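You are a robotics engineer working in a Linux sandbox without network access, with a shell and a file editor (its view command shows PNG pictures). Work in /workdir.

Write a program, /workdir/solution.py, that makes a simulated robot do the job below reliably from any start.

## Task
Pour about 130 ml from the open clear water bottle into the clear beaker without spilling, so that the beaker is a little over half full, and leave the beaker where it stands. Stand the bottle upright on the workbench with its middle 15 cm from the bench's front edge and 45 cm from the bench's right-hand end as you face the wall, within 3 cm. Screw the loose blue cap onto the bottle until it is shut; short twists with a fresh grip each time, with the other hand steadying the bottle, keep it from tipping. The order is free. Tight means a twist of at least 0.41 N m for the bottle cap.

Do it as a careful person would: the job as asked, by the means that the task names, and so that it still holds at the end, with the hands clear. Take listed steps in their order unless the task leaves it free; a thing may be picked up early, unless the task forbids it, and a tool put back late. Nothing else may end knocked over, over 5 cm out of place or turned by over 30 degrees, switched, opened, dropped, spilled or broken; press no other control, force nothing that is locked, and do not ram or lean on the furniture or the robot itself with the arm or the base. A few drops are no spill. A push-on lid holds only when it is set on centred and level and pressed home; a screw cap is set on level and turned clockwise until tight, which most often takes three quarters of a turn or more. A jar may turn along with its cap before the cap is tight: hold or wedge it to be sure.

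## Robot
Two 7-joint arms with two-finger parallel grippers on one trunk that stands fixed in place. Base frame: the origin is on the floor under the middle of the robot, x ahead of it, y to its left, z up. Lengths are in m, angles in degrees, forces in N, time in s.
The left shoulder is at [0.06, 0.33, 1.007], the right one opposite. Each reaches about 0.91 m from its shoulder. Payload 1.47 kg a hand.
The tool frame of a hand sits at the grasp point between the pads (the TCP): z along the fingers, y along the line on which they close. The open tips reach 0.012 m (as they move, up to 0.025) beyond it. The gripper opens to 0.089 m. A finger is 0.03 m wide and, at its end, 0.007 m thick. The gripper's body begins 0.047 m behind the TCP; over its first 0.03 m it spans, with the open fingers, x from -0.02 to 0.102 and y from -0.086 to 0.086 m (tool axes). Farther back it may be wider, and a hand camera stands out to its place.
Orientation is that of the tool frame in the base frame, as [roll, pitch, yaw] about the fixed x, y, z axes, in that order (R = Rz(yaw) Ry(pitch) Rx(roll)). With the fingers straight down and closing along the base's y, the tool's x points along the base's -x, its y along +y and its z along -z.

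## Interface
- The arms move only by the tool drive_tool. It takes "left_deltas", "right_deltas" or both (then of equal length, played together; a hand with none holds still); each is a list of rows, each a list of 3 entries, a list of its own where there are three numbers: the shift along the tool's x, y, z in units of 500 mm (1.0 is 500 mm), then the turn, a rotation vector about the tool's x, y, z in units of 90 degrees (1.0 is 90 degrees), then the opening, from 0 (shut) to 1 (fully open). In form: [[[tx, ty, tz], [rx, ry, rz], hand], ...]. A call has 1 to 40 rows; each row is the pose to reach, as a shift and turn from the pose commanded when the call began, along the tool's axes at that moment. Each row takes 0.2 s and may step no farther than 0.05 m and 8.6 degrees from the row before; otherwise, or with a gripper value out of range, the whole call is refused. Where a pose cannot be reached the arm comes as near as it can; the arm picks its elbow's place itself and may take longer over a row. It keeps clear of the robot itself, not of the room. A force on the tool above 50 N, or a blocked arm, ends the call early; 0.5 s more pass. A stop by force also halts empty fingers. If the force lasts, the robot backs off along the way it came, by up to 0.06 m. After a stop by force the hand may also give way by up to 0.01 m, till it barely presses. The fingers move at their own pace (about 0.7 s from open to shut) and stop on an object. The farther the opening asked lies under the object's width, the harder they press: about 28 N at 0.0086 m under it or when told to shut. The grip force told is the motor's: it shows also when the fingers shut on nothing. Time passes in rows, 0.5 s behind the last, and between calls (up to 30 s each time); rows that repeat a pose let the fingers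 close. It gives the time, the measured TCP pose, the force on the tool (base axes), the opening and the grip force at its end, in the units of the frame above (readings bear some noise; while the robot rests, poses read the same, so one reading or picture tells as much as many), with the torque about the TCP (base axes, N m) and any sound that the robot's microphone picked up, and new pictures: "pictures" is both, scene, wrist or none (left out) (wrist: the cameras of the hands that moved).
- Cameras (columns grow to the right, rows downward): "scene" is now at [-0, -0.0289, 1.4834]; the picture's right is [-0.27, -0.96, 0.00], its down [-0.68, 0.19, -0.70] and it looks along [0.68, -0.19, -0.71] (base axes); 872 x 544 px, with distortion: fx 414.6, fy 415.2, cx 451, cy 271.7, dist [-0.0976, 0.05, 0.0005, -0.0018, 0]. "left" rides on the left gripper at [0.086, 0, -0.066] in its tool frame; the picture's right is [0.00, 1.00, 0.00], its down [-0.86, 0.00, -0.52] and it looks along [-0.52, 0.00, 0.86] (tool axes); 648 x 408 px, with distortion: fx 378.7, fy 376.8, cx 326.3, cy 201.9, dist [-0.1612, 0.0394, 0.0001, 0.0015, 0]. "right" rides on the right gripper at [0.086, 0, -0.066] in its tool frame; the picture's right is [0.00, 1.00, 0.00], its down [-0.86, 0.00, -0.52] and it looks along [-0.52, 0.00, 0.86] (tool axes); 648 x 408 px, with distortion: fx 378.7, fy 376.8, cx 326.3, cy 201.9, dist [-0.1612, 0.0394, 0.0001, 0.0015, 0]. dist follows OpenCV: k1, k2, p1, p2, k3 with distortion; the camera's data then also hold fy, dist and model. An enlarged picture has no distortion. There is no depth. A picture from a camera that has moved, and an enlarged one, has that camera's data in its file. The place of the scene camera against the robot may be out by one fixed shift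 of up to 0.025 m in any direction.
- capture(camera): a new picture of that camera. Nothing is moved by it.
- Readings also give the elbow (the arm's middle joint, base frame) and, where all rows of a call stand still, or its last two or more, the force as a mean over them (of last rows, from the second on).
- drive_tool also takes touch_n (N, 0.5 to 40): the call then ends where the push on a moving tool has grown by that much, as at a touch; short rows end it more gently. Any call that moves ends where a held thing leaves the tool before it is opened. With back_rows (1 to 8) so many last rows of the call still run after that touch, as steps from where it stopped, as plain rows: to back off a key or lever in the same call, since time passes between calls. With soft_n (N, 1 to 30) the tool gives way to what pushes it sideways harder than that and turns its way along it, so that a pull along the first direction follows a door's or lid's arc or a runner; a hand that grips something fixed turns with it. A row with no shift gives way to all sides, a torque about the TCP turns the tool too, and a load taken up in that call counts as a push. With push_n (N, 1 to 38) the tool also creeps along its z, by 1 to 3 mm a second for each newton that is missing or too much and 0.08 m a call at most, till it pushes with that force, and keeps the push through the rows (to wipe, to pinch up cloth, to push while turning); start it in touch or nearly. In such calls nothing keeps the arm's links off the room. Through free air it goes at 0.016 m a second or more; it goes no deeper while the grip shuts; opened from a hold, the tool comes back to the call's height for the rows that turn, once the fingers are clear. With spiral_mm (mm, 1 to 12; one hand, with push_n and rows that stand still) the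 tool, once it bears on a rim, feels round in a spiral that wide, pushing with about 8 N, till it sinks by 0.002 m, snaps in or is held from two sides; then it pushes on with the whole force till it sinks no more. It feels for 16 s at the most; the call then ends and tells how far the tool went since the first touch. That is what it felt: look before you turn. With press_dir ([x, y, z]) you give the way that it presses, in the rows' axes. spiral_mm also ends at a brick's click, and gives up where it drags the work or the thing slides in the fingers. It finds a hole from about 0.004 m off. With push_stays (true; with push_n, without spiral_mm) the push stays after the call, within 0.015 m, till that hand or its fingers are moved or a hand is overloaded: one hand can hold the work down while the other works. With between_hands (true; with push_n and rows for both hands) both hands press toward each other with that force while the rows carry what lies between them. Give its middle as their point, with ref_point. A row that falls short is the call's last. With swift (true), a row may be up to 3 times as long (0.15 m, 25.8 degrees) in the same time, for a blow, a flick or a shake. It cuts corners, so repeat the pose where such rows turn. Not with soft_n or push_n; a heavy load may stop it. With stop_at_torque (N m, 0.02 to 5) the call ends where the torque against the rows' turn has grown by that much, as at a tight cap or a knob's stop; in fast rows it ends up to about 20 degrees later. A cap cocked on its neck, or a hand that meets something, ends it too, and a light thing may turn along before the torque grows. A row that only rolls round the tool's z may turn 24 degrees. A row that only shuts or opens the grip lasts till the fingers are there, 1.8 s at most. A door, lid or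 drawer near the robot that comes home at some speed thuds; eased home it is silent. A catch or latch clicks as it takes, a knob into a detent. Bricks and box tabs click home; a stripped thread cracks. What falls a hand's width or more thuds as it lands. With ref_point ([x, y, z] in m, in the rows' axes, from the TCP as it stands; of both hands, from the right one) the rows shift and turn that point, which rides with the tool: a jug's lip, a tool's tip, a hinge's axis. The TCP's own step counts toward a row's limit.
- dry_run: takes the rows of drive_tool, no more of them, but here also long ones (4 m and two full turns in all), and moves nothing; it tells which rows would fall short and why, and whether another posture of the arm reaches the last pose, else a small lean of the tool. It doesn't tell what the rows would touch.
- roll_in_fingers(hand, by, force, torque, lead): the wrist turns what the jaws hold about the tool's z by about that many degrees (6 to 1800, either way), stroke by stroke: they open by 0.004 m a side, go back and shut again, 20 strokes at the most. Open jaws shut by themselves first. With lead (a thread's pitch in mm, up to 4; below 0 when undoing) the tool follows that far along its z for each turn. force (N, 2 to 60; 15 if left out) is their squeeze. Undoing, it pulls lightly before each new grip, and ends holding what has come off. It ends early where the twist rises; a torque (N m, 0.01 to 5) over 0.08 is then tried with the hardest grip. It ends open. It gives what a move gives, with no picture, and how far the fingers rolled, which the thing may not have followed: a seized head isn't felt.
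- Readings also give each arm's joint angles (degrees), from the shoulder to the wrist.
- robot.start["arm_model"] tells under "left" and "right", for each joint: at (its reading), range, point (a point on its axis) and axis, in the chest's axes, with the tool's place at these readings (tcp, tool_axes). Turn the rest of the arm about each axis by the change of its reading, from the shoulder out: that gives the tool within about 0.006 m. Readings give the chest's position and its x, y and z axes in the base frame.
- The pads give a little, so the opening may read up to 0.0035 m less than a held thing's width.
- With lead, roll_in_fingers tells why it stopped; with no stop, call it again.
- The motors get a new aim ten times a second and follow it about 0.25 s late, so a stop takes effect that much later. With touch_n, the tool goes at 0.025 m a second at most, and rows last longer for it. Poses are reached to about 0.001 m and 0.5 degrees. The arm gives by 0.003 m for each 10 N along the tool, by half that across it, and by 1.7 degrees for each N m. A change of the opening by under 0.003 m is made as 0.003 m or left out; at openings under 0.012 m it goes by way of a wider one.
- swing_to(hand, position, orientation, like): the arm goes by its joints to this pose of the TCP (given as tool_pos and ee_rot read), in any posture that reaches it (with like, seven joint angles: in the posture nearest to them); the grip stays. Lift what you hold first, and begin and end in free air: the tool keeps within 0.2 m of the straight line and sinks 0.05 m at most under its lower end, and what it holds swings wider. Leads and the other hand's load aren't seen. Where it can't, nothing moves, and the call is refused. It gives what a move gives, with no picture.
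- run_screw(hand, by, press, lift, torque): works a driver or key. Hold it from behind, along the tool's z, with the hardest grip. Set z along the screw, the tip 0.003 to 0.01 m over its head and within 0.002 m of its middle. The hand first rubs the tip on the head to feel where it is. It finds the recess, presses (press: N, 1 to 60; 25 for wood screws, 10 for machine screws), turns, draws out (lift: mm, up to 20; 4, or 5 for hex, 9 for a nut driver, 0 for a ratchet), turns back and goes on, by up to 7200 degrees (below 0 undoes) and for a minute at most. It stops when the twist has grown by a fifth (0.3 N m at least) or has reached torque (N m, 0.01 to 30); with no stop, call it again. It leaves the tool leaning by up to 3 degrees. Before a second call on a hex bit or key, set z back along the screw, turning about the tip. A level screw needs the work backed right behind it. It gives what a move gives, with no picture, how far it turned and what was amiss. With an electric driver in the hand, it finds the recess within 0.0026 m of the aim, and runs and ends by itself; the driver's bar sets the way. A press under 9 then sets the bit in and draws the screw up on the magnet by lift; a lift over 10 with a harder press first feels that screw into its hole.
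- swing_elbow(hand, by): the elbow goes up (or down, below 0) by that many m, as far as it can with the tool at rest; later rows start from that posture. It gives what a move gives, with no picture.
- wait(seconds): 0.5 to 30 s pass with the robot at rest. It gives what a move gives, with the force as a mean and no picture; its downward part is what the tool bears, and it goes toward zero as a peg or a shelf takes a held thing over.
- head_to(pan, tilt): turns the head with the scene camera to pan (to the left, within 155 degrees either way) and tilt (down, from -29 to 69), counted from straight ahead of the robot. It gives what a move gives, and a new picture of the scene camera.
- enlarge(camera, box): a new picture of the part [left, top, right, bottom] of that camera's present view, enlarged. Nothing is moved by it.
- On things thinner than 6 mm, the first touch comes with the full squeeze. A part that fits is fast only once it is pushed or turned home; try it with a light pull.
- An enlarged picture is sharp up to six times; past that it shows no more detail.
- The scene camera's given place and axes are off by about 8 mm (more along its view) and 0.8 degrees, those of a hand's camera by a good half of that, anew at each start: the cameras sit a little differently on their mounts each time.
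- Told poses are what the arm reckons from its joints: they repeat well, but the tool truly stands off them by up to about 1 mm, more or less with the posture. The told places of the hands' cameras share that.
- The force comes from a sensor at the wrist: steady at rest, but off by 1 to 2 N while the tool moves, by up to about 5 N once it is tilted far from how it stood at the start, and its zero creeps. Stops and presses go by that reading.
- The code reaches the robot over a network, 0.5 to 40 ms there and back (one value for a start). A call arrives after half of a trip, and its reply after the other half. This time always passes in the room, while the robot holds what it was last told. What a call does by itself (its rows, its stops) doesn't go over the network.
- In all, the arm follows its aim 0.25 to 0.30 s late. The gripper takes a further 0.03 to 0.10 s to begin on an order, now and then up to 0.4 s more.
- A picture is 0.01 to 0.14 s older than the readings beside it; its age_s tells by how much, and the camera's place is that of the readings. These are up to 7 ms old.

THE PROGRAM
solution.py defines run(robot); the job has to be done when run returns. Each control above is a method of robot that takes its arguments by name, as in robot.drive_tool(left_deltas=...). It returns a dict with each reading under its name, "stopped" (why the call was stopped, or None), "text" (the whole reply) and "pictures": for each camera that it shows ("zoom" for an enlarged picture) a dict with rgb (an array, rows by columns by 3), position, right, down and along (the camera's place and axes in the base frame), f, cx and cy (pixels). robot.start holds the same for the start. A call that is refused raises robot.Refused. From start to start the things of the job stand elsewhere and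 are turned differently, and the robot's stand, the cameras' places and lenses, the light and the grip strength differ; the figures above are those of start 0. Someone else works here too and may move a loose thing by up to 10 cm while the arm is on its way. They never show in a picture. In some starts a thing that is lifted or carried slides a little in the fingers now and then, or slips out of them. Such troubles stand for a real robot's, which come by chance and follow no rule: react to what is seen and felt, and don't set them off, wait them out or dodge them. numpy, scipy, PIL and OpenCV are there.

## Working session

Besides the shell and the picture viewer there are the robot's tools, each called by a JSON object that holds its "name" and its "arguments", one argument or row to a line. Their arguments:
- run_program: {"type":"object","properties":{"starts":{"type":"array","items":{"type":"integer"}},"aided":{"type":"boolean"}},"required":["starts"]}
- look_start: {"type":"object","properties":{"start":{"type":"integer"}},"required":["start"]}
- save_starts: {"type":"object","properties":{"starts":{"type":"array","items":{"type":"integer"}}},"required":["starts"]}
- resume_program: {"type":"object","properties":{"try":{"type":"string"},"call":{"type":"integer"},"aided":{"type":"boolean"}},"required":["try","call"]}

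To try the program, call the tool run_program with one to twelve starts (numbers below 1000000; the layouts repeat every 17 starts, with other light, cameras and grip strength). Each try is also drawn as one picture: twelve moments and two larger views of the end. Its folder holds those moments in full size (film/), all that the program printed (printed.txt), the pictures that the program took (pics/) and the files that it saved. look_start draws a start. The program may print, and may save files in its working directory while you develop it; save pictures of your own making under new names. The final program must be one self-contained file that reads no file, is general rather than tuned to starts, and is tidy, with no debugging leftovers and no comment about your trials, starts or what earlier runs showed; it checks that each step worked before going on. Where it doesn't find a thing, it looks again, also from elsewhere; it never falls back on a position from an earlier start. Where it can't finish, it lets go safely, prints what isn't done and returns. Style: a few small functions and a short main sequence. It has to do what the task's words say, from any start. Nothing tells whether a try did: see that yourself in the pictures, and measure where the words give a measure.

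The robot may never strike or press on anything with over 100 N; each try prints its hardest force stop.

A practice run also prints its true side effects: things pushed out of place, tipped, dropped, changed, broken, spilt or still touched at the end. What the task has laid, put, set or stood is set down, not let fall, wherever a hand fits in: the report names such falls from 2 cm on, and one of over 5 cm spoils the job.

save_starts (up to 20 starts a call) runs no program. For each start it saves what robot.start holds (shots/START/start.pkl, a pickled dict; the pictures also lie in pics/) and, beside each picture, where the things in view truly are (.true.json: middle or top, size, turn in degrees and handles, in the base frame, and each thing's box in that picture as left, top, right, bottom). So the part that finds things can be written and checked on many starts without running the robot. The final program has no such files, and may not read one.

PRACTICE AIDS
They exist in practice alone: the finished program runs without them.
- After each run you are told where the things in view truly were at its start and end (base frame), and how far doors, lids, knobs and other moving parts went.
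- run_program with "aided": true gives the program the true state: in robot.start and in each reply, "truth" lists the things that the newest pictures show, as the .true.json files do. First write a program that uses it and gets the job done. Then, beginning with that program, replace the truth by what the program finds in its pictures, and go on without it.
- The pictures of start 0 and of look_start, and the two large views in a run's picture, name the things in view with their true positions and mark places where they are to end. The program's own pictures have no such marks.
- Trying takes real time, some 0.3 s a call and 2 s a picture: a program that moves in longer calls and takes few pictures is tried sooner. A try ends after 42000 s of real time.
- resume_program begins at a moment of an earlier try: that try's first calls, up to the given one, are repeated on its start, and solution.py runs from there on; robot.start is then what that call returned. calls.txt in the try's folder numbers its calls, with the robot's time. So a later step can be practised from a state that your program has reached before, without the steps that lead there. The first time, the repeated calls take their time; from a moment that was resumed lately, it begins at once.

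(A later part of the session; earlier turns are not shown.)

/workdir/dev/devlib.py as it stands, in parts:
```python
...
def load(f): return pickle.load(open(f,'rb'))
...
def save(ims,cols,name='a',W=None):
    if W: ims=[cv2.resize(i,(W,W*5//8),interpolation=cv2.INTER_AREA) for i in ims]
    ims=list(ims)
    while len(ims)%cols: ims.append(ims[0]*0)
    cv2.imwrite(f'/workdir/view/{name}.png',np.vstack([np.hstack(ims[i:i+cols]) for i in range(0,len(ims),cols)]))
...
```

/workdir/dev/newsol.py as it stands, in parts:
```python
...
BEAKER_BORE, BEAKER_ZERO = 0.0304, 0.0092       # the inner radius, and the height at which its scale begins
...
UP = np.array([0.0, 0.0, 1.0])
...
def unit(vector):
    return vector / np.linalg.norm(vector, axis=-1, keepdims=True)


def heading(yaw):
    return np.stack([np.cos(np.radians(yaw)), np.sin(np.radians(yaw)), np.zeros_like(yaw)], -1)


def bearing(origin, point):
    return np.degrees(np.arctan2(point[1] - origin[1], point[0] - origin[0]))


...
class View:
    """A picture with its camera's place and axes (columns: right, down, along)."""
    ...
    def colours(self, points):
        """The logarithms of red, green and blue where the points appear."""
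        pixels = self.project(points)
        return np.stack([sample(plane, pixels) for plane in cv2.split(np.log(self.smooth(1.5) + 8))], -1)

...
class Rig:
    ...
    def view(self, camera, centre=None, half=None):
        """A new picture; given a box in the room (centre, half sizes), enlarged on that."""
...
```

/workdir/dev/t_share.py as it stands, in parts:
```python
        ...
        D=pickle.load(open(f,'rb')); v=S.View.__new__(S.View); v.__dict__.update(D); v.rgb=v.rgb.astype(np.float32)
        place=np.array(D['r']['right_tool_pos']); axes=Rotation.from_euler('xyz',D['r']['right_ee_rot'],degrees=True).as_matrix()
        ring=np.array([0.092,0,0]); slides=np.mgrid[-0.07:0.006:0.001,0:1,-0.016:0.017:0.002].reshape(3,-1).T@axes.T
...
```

```bash
cd /workdir/runs; for s in 3964 51022; do echo == $s; grep -v "read_beaker\|find_corner\|fit_mount\|^pour tilt\|beaker_stands\|find_beaker" 030_start$s/log.txt | awk '/check_hold/{match($0,/\[[^]]*\]/); k=substr($0,RSTART,4); if(k==p && $0!~/RAISED/) next; p=k} {print}' | cut -c1-150 | tr -s ' ' | sed 's/q\[[^]]*\]//' | head -90; done
```

```text
== 3964
#2 find_bottle [596.4 -36.8 844.4] 
#4 find_cap ([680.8 166.5 835.1] [ 0. 0. 1000.]) 
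#6 find_bottle [613.6 -22.1 850.3] 
#7 find_bottle [613.8 -22.3 850.2] 
#7 take_bottle None t31.7 [613.5 -21.7 924.6]  g0.0623
#7 carry None t41.2 [ 567.8 -288.5 1089.2]  g0.0612
#8 check_hold None [70.1 0. -0.5] tilt 0.0 t41.2 [ 567.8 -288.5 1089.2]  g0.0612
#9 watch_beaker None t47.3 [ 560.5 -50.9 1055.5]  g0.0887
#51 find_cap ([691.9 179.1 848. ] [ 0. 0. 1000.]) 
#52 find_cap ([690.9 177.9 848.2] [ 0. 0. 1000.]) 
#52 grip_cap None t107.0 [691.2 178.3 900.7]  g0.0336
#52 take_cap None t107.0 [691.2 178.3 900.7]  g0.0336
#52 carry None t120.2 [ 604.9 196.8 1090.7]  g0.0612
 STOP drive_tool 127.3 stopped in row 21 (right hand): the force on the tool changed by as much as was asked; the commanded pose now lies on the row
 STOP drive_tool 128.5 stopped in row 3 (right hand): the force on the tool changed by as much as was asked; the commanded pose now lies on the row'
#52 set_down None t128.5 [605.5 197.4 963.4]  g0.0612
#52 regrip None t133.2 [604.7 196.9 925. ]  g0.0612
 STOP drive_tool 141.4 stopped in row 9 (left hand): the held thing left the tool; the commanded pose is now the measured one
 SOUND None
seat_cap RAISED Failed('the left hand was stopped in row 9 (left hand): the held thing left the tool; the commanded pose is now the measured one')
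ATTEMPT FAILED cap_bottle Failed('the left hand was stopped in row 9 (left hand): the held thing left the tool; the commanded pose is now the measured
#53 find_cap ([638. 330.8 837. ] [ -0. -0. -1000.]) 
 STOP drive_tool 149.3 stopped in row 2 (right hand): the force on the tool changed by as much as was asked; the commanded pose now lies on the row'
#53 set_down None t149.3 [604.9 197. 925. ]  g0.0612
#54 find_bottle [607.7 197.8 851.5] 
#55 find_bottle [608.2 197.5 850.9] 
#55 take_bottle None t170.2 [607.1 197.5 925.8]  g0.0612
#55 carry None t182.6 [ 568.1 -286.7 1090.7]  g0.0612
#56 find_cap ([627.4 328.4 848.8] [ -0. -0. -1000.]) 
#57 find_cap ([626.2 327. 848.7] [ -0. -0. -1000.]) 
#57 grip_cap None t195.0 [626. 327.4 900.6]  g0.0336
 STOP drive_tool 203.5 stopped in row 16 (left hand): the held thing left the tool; the commanded pose is now the measured one
take_cap RAISED Failed('the left hand was stopped in row 16 (left hand): the held thing left the tool; the commanded pose is now the measured one')
#58 find_cap None 
#59 find_cap ([675.9 434.1 836.7] [ -0. -0. -1000.]) 
#60 find_cap ([664.3 431.3 848.8] [ -0. -0. -1000.]) 
#61 find_cap ([663.5 430.1 848.6] [ -0. -0. -1000.]) 
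#61 grip_cap None t231.0 [663.5 430.4 900.8]  g0.0333
 STOP drive_tool 243.1 stopped in row 9 (left hand): the force on the tool changed by as much as was asked; the commanded pose now lies on the row's
 STOP drive_tool 244.1 stopped in row 2 (left hand): the force on the tool changed by as much as was asked; the commanded pose now lies on the row's
#61 release_cap None t247.2 [648.3 446.2 900.3]  g0.0623
#61 grip_cap None t254.5 [649.1 439.9 901.5]  g0.0333
 STOP drive_tool 260.9 stopped in row 6 (left hand): the force on the tool changed by as much as was asked; the commanded pose now lies on the row's
 STOP drive_tool 261.9 stopped in row 2 (left hand): the force on the tool changed by as much as was asked; the commanded pose now lies on the row's
#61 release_cap None t265.0 [642.8 463.2 901.1]  g0.0623
#62 find_cap ([647. 445.6 847.2] [-258.8 965.9 0. ]) 
#62 grip_cap None t275.6 [650.7 431.6 904.7]  g0.0333
 STOP drive_tool 282.4 stopped in row 8 (left hand): the force on the tool changed by as much as was asked; the commanded pose now lies on the row's
 STOP drive_tool 283.4 stopped in row 2 (left hand): the force on the tool changed by as much as was asked; the commanded pose now lies on the row's
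#62 release_cap None t286.6 [643.4 456.7 901. ]  g0.0623
#63 find_cap ([646.7 445.8 848. ] [ 0. 0. 1000.]) 
#64 find_cap ([647.7 445.7 848.7] [ 0. 0. 1000.]) 
#65 find_cap ([646.9 444. 848. ] [ 0. 0. 1000.]) 
#65 grip_cap None t309.1 [646.9 444. 901.4]  g0.0336
#65 take_cap None t309.1 [646.9 444. 901.4]  g0.0336
#65 carry None t319.1 [ 604.2 196.7 1089.8]  g0.0612
 STOP drive_tool 327.6 stopped in row 28 (right hand): the force on the tool changed by as much as was asked; the commanded pose now lies on the row
 STOP drive_tool 328.7 stopped in row 3 (right hand): the force on the tool changed by as much as was asked; the commanded pose now lies on the row'
#65 set_down None t328.7 [604.6 197.5 940.9]  g0.0612
#65 regrip None t333.3 [604. 196.5 925. ]  g0.0612
#66 find_bottle [616.2 198.9 847.9] 
#66 cap_in_hand [ 603.5 195.1 1076.9] t343.4 [ 604.4 196.7 1104.8]  g0.0333
 STOP drive_tool 347.4 stopped in row 4 (left hand): the force on the tool changed by as much as was asked; the commanded pose now lies on the row's
 STOP drive_tool 348.3 stopped in row 2 (left hand): the force on the tool changed by as much as was asked; the commanded pose now lies on the row's
 STOP drive_tool 354.6 stopped in row 3 (left hand): it sank and bears again, or is held from two sides; the commanded pose is now the measured one
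spiral ['the left tool went since the first touch: [-0.0023, -0.0018, -0.0094]']
#66 seat_cap None t354.6 [ 615.5 198.7 1054.4]  g0.0333
 STOP roll_in_fingers 382.7 the twist at the wrist rose to the torque asked for
rolled 263.0 4 the twist at the wrist rose to the torque asked for
#66 screw_cap None t382.7 [ 616.3 199.7 1053.2]  g0.0500
#67 find_bottle [615.9 199. 848.6] 
#67 carry None t400.8 [702.8 59.5 946.6]  g0.0612
 STOP drive_tool 403.0 stopped in row 8 (right hand): the force on the tool changed by as much as was asked; the commanded pose now lies on the row'
 STOP drive_tool 404.1 stopped in row 2 (right hand): the force on the tool changed by as much as was asked; the commanded pose now lies on the row'
#67 set_down None t404.1 [702.9 59.4 924.8]  g0.0612
#68 find_bottle [717.6 61. 850. ] 
goal [0.703 0.059 0.85 ] time 416.6
== 51022
#2 find_bottle [688.9 -37.9 855.8] 
#4 find_cap ([660.9 243.3 842.5] [ 0. 0. 1000.]) 
#6 find_bottle [676.2 -47.1 851.1] 
#7 find_bottle [677.4 -46.9 849.7] 
#7 take_bottle None t31.6 [676.6 -47.1 962. ]  g0.0633
#7 carry None t37.7 [550.7 198.5 984.8]  g0.0633
 STOP drive_tool 40.2 stopped in row 10 (right hand): the force on the tool changed by as much as was asked; the commanded pose now lies on the row'
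 STOP drive_tool 41.3 stopped in row 3 (right hand): the force on the tool changed by as much as was asked; the commanded pose now lies on the row's
#7 set_down None t41.3 [551.2 198.5 962. ]  g0.0633
#7 regrip None t46.3 [551. 198.6 935.5]  g0.0629
#7 carry None t58.2 [ 641.7 -267.4 1088.2]  g0.0633
#8 check_hold None [58.4 -0. 1.4] tilt 0.3 t58.2 [ 641.7 -267.4 1088.2]  g0.0633
#9 watch_beaker None t64.3 [ 631.9 -30.5 1057.2]  g0.0887
#49 find_cap ([641.9 225.6 848. ] [ 0. 0. 1000.]) 
#50 find_cap ([640.8 226.4 848.2] [ 0. 0. 1000.]) 
#50 grip_cap None t120.3 [640.7 226.9 900.8]  g0.0336
#50 take_cap None t120.3 [640.7 226.9 900.8]  g0.0336
#50 carry None t132.4 [ 553.5 198.6 1090.9]  g0.0629
 STOP drive_tool 139.5 stopped in row 21 (right hand): the force on the tool changed by as much as was asked; the commanded pose now lies on the row
 STOP drive_tool 140.7 stopped in row 3 (right hand): the force on the tool changed by as much as was asked; the commanded pose now lies on the row'
#50 set_down None t140.7 [553.9 198.5 962.5]  g0.0629
#50 regrip None t145.1 [553.5 198.5 925.2]  g0.0623
 STOP drive_tool 148.2 stopped in row 14 (left hand): the held thing left the tool; the commanded pose is now the measured one
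 SOUND None
seat_cap RAISED Failed('the left hand was stopped in row 14 (left hand): the held thing left the tool; the commanded pose is now the measured one')
ATTEMPT FAILED cap_bottle Failed('the left hand was stopped in row 14 (left hand): the held thing left the tool; the commanded pose is now the measure
#51 find_cap ([633.7 464. 843.7] [ 0. 0. 1000.]) 
 STOP drive_tool 157.9 stopped in row 2 (right hand): the force on the tool changed by as much as was asked; the commanded pose now lies on the row'
#51 set_down None t157.9 [553.7 198.7 925.2]  g0.0623
#52 find_bottle [552.8 198.4 852. ] 
#53 find_bottle [553.7 198.7 850.4] 
#53 take_bottle None t178.7 [553.5 198.9 935.3]  g0.0623
#54 find_cap ([647. 447.5 848.1] [ 0. 0. 1000.]) 
#55 find_cap ([646.9 447.6 848. ] [ 0. 0. 1000.]) 
#56 find_cap ([645.9 447.7 848.3] [ 0. 0. 1000.]) 
#56 grip_cap None t192.9 [646.6 448.1 901.5]  g0.0333
#56 take_cap None t192.9 [646.6 448.1 901.5]  g0.0333
 STOP drive_tool 195.2 stopped in row 2 (right hand): the force on the tool changed by as much as was asked; the commanded pose now lies on the row'
#56 set_down None t195.2 [553.7 199. 935.3]  g0.0623
#56 regrip None t199.1 [553. 198.9 925.3]  g0.0623
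#57 find_bottle [553. 195.9 847.8] 
#57 cap_in_hand [ 552.9 198.4 1075.9] t209.4 [ 553.6 199.3 1103.7]  g0.0333
 STOP drive_tool 213.6 stopped in row 6 (left hand): the force on the tool changed by as much as was asked; the commanded pose now lies on the row's
 STOP drive_tool 214.6 stopped in row 2 (left hand): the force on the tool changed by as much as was asked; the commanded pose now lies on the row's
#57 seat_cap None t214.6 [ 553.3 196.7 1054.4]  g0.0333
 STOP roll_in_fingers 243.3 the twist at the wrist rose to the torque asked for
rolled 256.0 4 the twist at the wrist rose to the torque asked for
#57 screw_cap None t243.3 [ 555. 198.1 1054.3]  g0.0496
#58 find_bottle [552.1 195.7 848.7] 
#58 carry None t258.8 [651.3 111.7 947.3]  g0.0612
 STOP drive_tool 261.0 stopped in row 8 (right hand): the force on the tool changed by as much as was asked; the commanded pose now lies on the row'
 STOP drive_tool 262.0 stopped in row 2 (right hand): the force on the tool changed by as much as was asked; the commanded pose now lies on the row'
#58 set_down None t262.0 [651.4 111.4 928.6]  g0.0612
#59 find_bottle [652. 111.5 850.2] 
goal [0.6512 0.1119 0.85 ] time 274.8
```

```bash
cd /workdir/runs; grep -n "ATTEMPT\|watch_beaker\|level [0-9]\|take_bottle\|find_beaker \[" 030_start20432/log.txt | cut -c1-120 | tr -s ' ' | head -60; awk '/check_hold/{match($0,/\[[^]]*\]/); k=substr($0,RSTART,4); if(k==p && $0!~/RAISED/) next; p=k; print}' 030_start20432/log.txt | cut -c1-110; cat > ../dev/mk.py <<'EOF'
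import sys,glob,pickle
from PIL import Image, ImageDraw
cols,w=int(sys.argv[1]),int(sys.argv[2]); ims=[]
for a in sys.argv[3:]:
    run,ks=a.split(':')
    for k in ks.split(','):
        f=glob.glob(f'/workdir/runs/{run}/{int(k):03d}_*.pkl')[0]
        im=Image.fromarray(pickle.load(open(f,'rb'))['rgb']); h=int(w*.7); im.thumbnail((w,h))
        c=Image.new('RGB',(w,h)); c.paste(im,(0,0)); ImageDraw.Draw(c).text((3,3),run.split('start')[1]+' '+f.split('/')[-1],fill=(255,255,0)); ims.append(c)
M=Image.new('RGB',(cols*w,(len(ims)+cols-1)//cols*ims[0].height))
for i,c in enumerate(ims): M.paste(c,((i%cols)*w,(i//cols)*c.height))
M.save('/workdir/view/a.png')
EOF
python ../dev/mk.py 3 560 030_start20432:13,27,29,31,61,62
```

```text
5:#3 find_beaker [ 620.4 -196.3 850. ] 
13:#7 take_bottle None t31.8 [729.5 5.9 925.3] q[29, 40, 7, 98, -141, 58, 151] g0.0611
16:#9 find_beaker [ 631.9 -192.9 850. ] 
17:#9 watch_beaker None t48.8 [ 590. -77.7 1056.1] q[17, 31, 26, 68, -4, 70, 148] g0.0888
51:pour tilt 82.10 level 96.68475936762724 poured 0.0
119:ATTEMPT FAILED pour Failed('only about 97 ml are to be seen in the beaker')
128:#64 take_bottle None t145.2 [599.9 203.5 925.8] q[38, 43, 18, 96, -144, 61, 146] g0.0604
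131:#66 find_beaker [ 632.2 -193.2 850. ] 
132:#66 watch_beaker None t164.2 [ 592.7 -77.3 1056.5] q[18, 31, 24, 67, -3, 70, 147] g0.0888
135:ATTEMPT FAILED pour Failed('the bottle slid too far in the fingers to be poured from')
144:#70 take_bottle None t219.1 [611.8 205.8 925.2] q[34, 46, 23, 94, -146, 61, 144] g0.0604
147:#72 find_beaker [ 640.2 -180.2 850. ] 
148:#72 watch_beaker None t238.1 [ 593.7 -77.9 1057.2] q[19, 31, 23, 67, -2, 70, 147] g0.0888
227:ATTEMPT FAILED pour Failed('only about 97 ml are to be seen in the beaker')
236:#115 take_bottle None t324.4 [602.9 203.5 924.8] q[33, 45, 25, 96, -146, 63, 143] g0.0604
239:#117 find_beaker [ 639.6 -179.7 850. ] 
240:#117 watch_beaker None t343.2 [ 598.5 -65.5 1056.2] q[19, 30, 21, 68, -1, 69, 146] g0.0888
317:pour tilt 0.00 level 86.68475936762724 poured 96.7
318:ATTEMPT FAILED pour Failed('only about 87 ml are to be seen in the beaker')
327:#160 take_bottle None t430.5 [604.9 203. 925.4] q[30, 46, 28, 96, -148, 64, 142] g0.0604
330:#162 find_beaker [ 639.6 -179.7 850. ] 
331:#162 watch_beaker None t449.2 [ 598.2 -65. 1057. ] q[19, 30, 21, 69, -1, 69, 146] g0.0888
369:pour tilt 84.10 level 83.52716211172775 poured 86.7
377:ATTEMPT FAILED pour Failed('only about 87 ml are to be seen in the beaker')
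386:#189 take_bottle None t523.7 [621.1 208.5 926.2] q[28, 49, 30, 92, -149, 63, 139] g0.0604
389:#191 find_beaker [ 640.3 -181. 850. ] 
390:#191 watch_beaker None t542.5 [ 598.1 -64.8 1056.3] q[19, 30, 20, 69, 0, 69, 146] g0.0888
437:ATTEMPT FAILED pour Failed('only about 87 ml are to be seen in the beaker')
446:#218 take_bottle None t617.4 [607.3 204. 925.5] q[25, 49, 35, 96, -150, 66, 138] g0.0604
449:#220 find_beaker [ 639.7 -179.8 850. ] 
450:#220 watch_beaker None t636.1 [ 599.1 -66. 1056.4] q[20, 30, 20, 68, 0, 70, 146] g0.0888
497:ATTEMPT FAILED pour Failed('only about 87 ml are to be seen in the beaker')
506:#247 take_bottle None t711.7 [604.7 202.6 925.1] q[22, 49, 38, 97, -152, 67, 137] g0.0607
509:#249 find_beaker [ 640. -179.8 850. ] 
510:#249 watch_beaker None t730.4 [ 598.6 -65.1 1056.7] q[20, 30, 19, 69, 0, 69, 146] g0.0888
552:pour tilt 84.50 level 82.76210321027938 poured 86.7
556:ATTEMPT FAILED pour Failed('only about 87 ml are to be seen in the beaker')
#8 check_hold None  [95.2  0.   0. ] tilt 0.0 t42.6 [ 582.  -313.7 1090.1] q[14, -17, -1, 145, -132, 50, 144] 
#65 check_hold None  [ 51.  -0. -13.] tilt 0.2 t157.9 [ 586.7 -314.  1090. ] q[12, -16, 1, 144, -132, 49, 144]
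#67 check_hold None  [ 52.2  -0.  -13.1] tilt 0.2 t164.2 [ 586.8 -313.8 1090. ] q[12, -16, 1, 144, -132, 49, 1
check_hold RAISED Failed('the bottle slid too far in the fingers to be poured from')
#71 check_hold None  [95.2  0.   0. ] tilt 0.0 t231.9 [ 582.7 -314.  1090.7] q[7, -17, 5, 144, -132, 48, 145] 
#208 check_hold None  [79.  -0.  -7.3] tilt 83.6 t558.8 [ 601.7 -288.1  955.9] q[0, 7, 19, 145, -138, 70, 76] 
#219 check_hold None  [95.2  0.   0. ] tilt 0.0 t629.9 [ 595.4 -303.6 1090.1] q[-8, -15, 20, 142, -132, 46, 14
```

View /workdir/view/a.png

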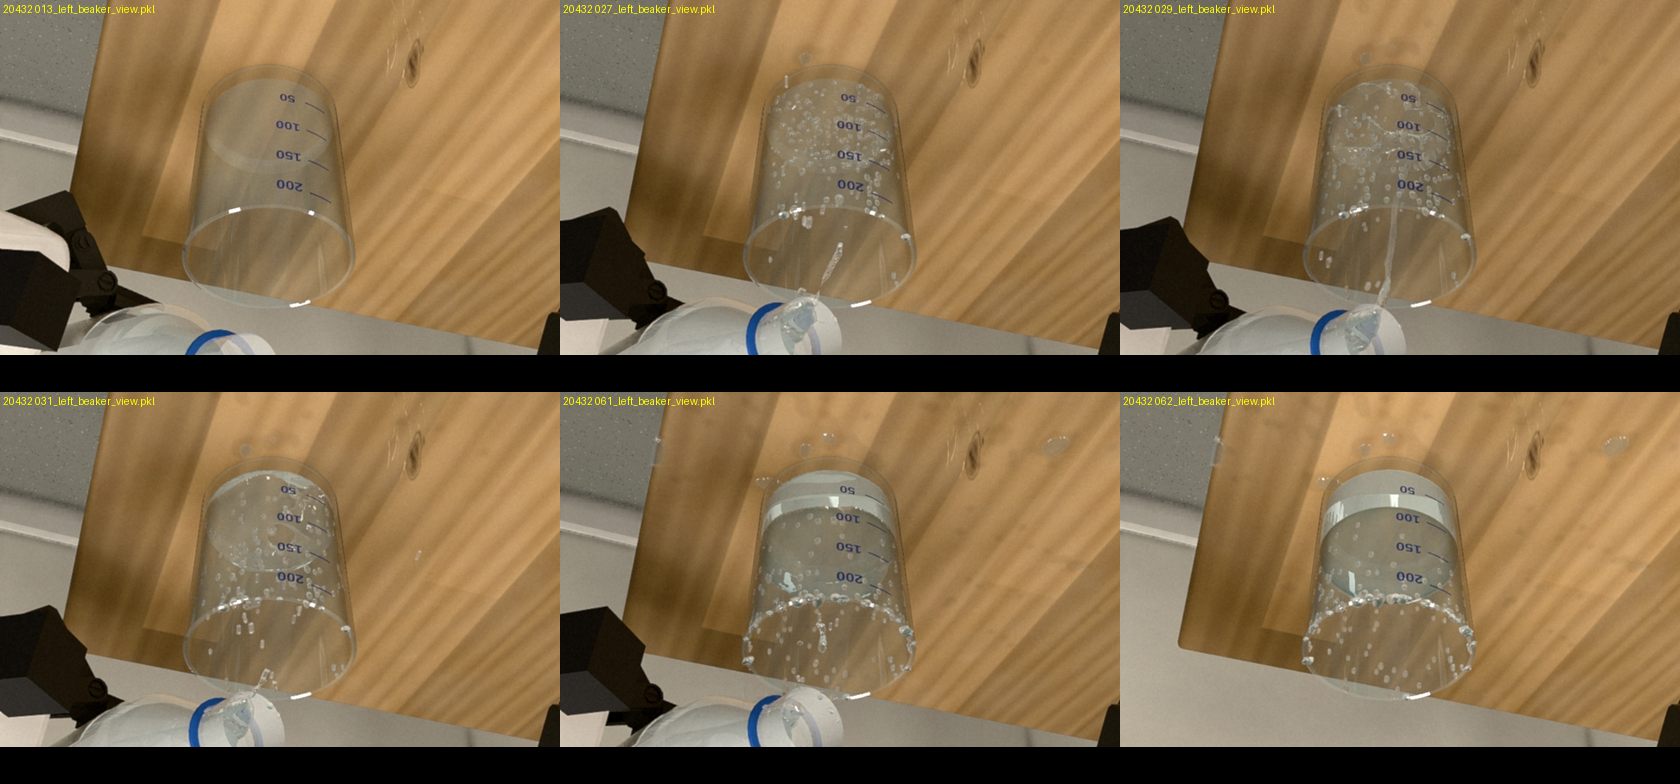

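```bash
cd /workdir/dev; cat > t_curves.py <<'EOF'
import sys,glob,pickle,os,numpy as np
import newsol as S
from newsol import *
from scipy.spatial.transform import Rotation
def load(f):
    D=pickle.load(open(f,'rb')); v=S.View.__new__(S.View); v.__dict__.update(D); v.rgb=v.rgb.astype(np.float32); return v
def curves(before,now,foot):
    amounts=np.arange(2.0,185.0,0.5)
    middles = foot + (BEAKER_ZERO + amounts * 1e-6 / (np.pi * BEAKER_BORE ** 2))[:, None, None] * UP
    arc = (BEAKER_BORE + 0.0007) * heading(bearing(now.place, foot) + np.linspace(-60, 60, 41))
    beside = np.outer([-0.041, -0.038, 0.038, 0.041], np.cross(unit(arc[20]), UP)) + middles[::10]
    steps = np.array([-0.001, 0.001])[:, None, None, None] * UP
    near, far, light = ([view.colours(points) for view in (before, now)] for points in (middles - arc + steps, middles + arc + 1.5 * steps, beside))
    old_line, line = (np.median((below - above).mean(-1), -1) for below, above in near)
    exposure = np.median(light[1] - light[0], (0, 1))
    below, above = np.median(np.linalg.norm(far[1] - far[0] - exposure, axis=-1), -1).clip(0, 0.2)
    return gaussian_filter1d([np.minimum(line, 0.15) - old_line.clip(0, 0.15), below - above], 3)
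out={}
for d in sorted(glob.glob('/workdir/runs/0[123][0-9]_start*')):
    if int(os.path.basename(d)[:3]) not in (12,15,20,30): continue
    seq=[]; before=None
    for f in sorted(glob.glob(d+'/*_left_beaker_view.pkl')):
        v=load(f); R=Rotation.from_euler('xyz',v.r['right_ee_rot'],degrees=True).as_matrix(); tilt=np.degrees(np.arccos(np.clip(R[2,0],-1,1)))
        if before is None:
            if tilt>50: before=v
            continue
        seq.append((tilt,v.r['time'],curves(before,v,v.job['beaker']),os.path.basename(f)[:3]))
        if tilt<50: break
    if seq: out[os.path.basename(d)]=seq
pickle.dump(out,open('/tmp/curves.pkl','wb'))
A=np.arange(2.0,185.0,0.5)
for k,seq in out.items():
    t=[]
    for tilt,_,e,n in seq:
        close=np.abs(A-A[maximum_filter(e,(1,25)).sum(0).argmax()])<12
        f,s=A[close][e[:,close].argmax(1)],e[:,close].max(1).clip(0)
        if s.sum()>0.075: t.append('%.0f:%.0f(%.0f)'%(tilt,np.average(f,weights=s),100*s.sum()))
    print(k[2:].replace('start',''),' '.join(t))
EOF
python t_curves.py
```

```text
2_35 82:3(12) 84:18(22) 85:35(30) 86:53(30) 87:71(31) 87:82(30) 87:96(30) 88:101(30) 88:106(29) 87:110(27) 88:117(28) 0:120(25)
2_38 82:10(11) 84:24(19) 85:37(25) 86:58(27) 87:73(26) 87:87(22) 87:96(21) 87:104(25) 87:112(20) 0:114(17)
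2_41 82:16(12) 84:21(16) 85:37(20) 86:56(27) 87:73(28) 87:86(30) 87:95(30) 87:103(30) 87:108(30) 88:112(26) 0:116(26)
2_43 82:8(16) 84:21(28) 85:34(30) 86:53(29) 87:73(30) 87:88(28) 88:98(26) 87:93(19) 87:108(27) 88:119(24) 0:119(25)
2_47 82:21(9) 84:24(18) 85:38(23) 86:58(28) 87:73(31) 87:83(22) 87:93(28) 87:101(27) 87:109(26) 88:113(22) 0:116(25)
2_48 82:7(9) 84:21(21) 85:36(25) 86:57(30) 87:73(27) 87:84(28) 87:94(31) 87:99(29) 87:109(29) 88:115(27) 0:115(27)
5_36 82:7(16) 84:26(15) 85:38(16) 86:60(27) 87:81(29) 88:96(31) 88:109(30) 88:118(23) 88:124(25) 88:127(26) 0:131(24)
5_40 82:16(9) 84:19(27) 85:38(28) 87:57(29) 87:77(31) 88:88(29) 88:103(23) 88:110(21) 88:123(20) 89:124(23) 89:126(27) 0:134(21)
5_44 82:12(14) 84:23(24) 85:36(29) 86:57(30) 87:76(31) 88:93(28) 88:103(23) 88:115(22) 88:121(24) 89:125(27) 89:131(31) 0:135(25)
5_45 82:12(12) 84:22(19) 85:31(23) 86:52(30) 88:75(30) 88:96(22) 88:106(25) 88:119(16) 89:124(25) 89:129(18) 0:131(15)
5_46 84:24(23) 85:38(20) 86:60(22) 87:82(30) 88:98(30) 88:111(31) 88:115(31) 88:123(27) 88:126(28) 88:127(26) 88:129(24) 0:132(21)
5_49 84:18(17) 85:34(25) 86:55(25) 87:81(29) 88:98(30) 88:107(29) 88:117(23) 88:123(24) 88:128(25) 0:128(20)
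5_50 82:4(12) 84:23(23) 85:35(23) 87:60(26) 87:80(31) 88:96(29) 88:106(29) 88:112(25) 88:120(21) 89:125(26) 88:131(26) 0:131(21)
0_110 83:21(14) 85:40(19) 86:58(22) 88:77(28) 88:93(26) 88:105(28) 88:113(19) 88:116(23) 89:127(19) 0:128(26)
0_51 84:22(29) 85:40(24) 86:59(31) 87:80(31) 88:94(30) 88:103(31) 88:112(26) 88:122(20) 88:122(25) 88:125(26) 89:132(24) 0:136(20)
0_52 84:22(21) 85:34(30) 86:53(29) 88:77(31) 88:94(32) 88:106(32) 88:111(30) 88:122(27) 89:125(32) 89:130(32) 0:134(22)
0_54 82:8(12) 84:23(24) 85:40(22) 87:64(24) 87:80(26) 88:96(30) 88:107(23) 88:114(25) 88:122(20) 88:125(24) 88:127(25) 0:131(19)
0_55 82:8(21) 83:16(31) 85:32(31) 86:56(28) 88:74(26) 88:95(25) 88:108(23) 88:113(20) 88:121(17) 88:123(26) 89:129(23) 0:134(20)
0_56 84:22(18) 85:44(19) 86:61(28) 87:82(28) 87:97(32) 88:104(28) 88:114(25) 88:121(21) 88:128(23) 0:128(26)
0_58 82:9(15) 84:19(23) 85:41(27) 86:57(28) 88:78(29) 88:93(29) 88:103(30) 88:111(26) 88:118(26) 88:124(25) 88:127(20) 0:128(26)
0_59 84:24(23) 85:38(22) 86:60(27) 88:80(30) 88:96(29) 88:107(23) 88:115(26) 88:122(28) 88:127(26) 0:128(25)
0_60 84:26(24) 85:42(25) 86:57(26) 87:75(30) 88:90(18) 88:104(16) 88:116(17) 88:119(22) 88:129(30) 0:129(27)
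0_64 83:21(26) 85:42(25) 86:61(27) 87:81(29) 88:96(29) 88:109(24) 88:118(22) 88:121(25) 88:127(23) 0:128(26)
0_65 82:10(11) 84:26(18) 85:41(28) 86:61(29) 87:80(30) 88:95(30) 88:110(19) 88:115(28) 88:122(22) 88:126(23) 88:130(21) 0:132(23)
0_76 82:9(13) 84:21(24) 85:36(19) 86:55(20) 88:78(29) 88:97(30) 88:105(28) 88:115(25) 88:124(20) 89:129(15) 0:130(21)
0_110 84:22(13) 85:41(18) 86:58(26) 87:77(30) 88:92(31) 88:103(25) 88:118(26) 88:123(22) 88:126(26) 89:129(22) 0:132(25)
0_20432 82:97(11) 82:16(24) 83:23(19) 83:32(28) 83:35(26) 83:41(22) 83:42(25) 83:45(22) 84:49(24) 84:53(21) 84:54(24) 84:60(19) 84:60(25) 84:66(26) 84:67(24) 85:72(27) 85:72(29) 0:75(29)
0_3964 82:11(12) 84:15(9) 85:34(26) 87:57(24) 87:80(30) 88:96(30) 88:106(30) 88:114(25) 88:120(24) 88:124(26) 89:129(23) 0:132(24)
0_51022 84:22(26) 85:40(25) 86:59(26) 87:78(30) 88:94(28) 88:107(28) 88:115(23) 88:121(20) 88:127(27) 0:128(28)
0_58 84:21(17) 85:36(29) 86:55(23) 88:77(29) 88:93(31) 88:102(31) 88:114(26) 88:116(27) 89:127(25) 0:128(27)
0_8771 83:19(23) 85:35(18) 86:57(27) 87:79(31) 88:97(31) 88:107(29) 88:115(27) 88:122(23) 88:129(26) 0:130(26)
```

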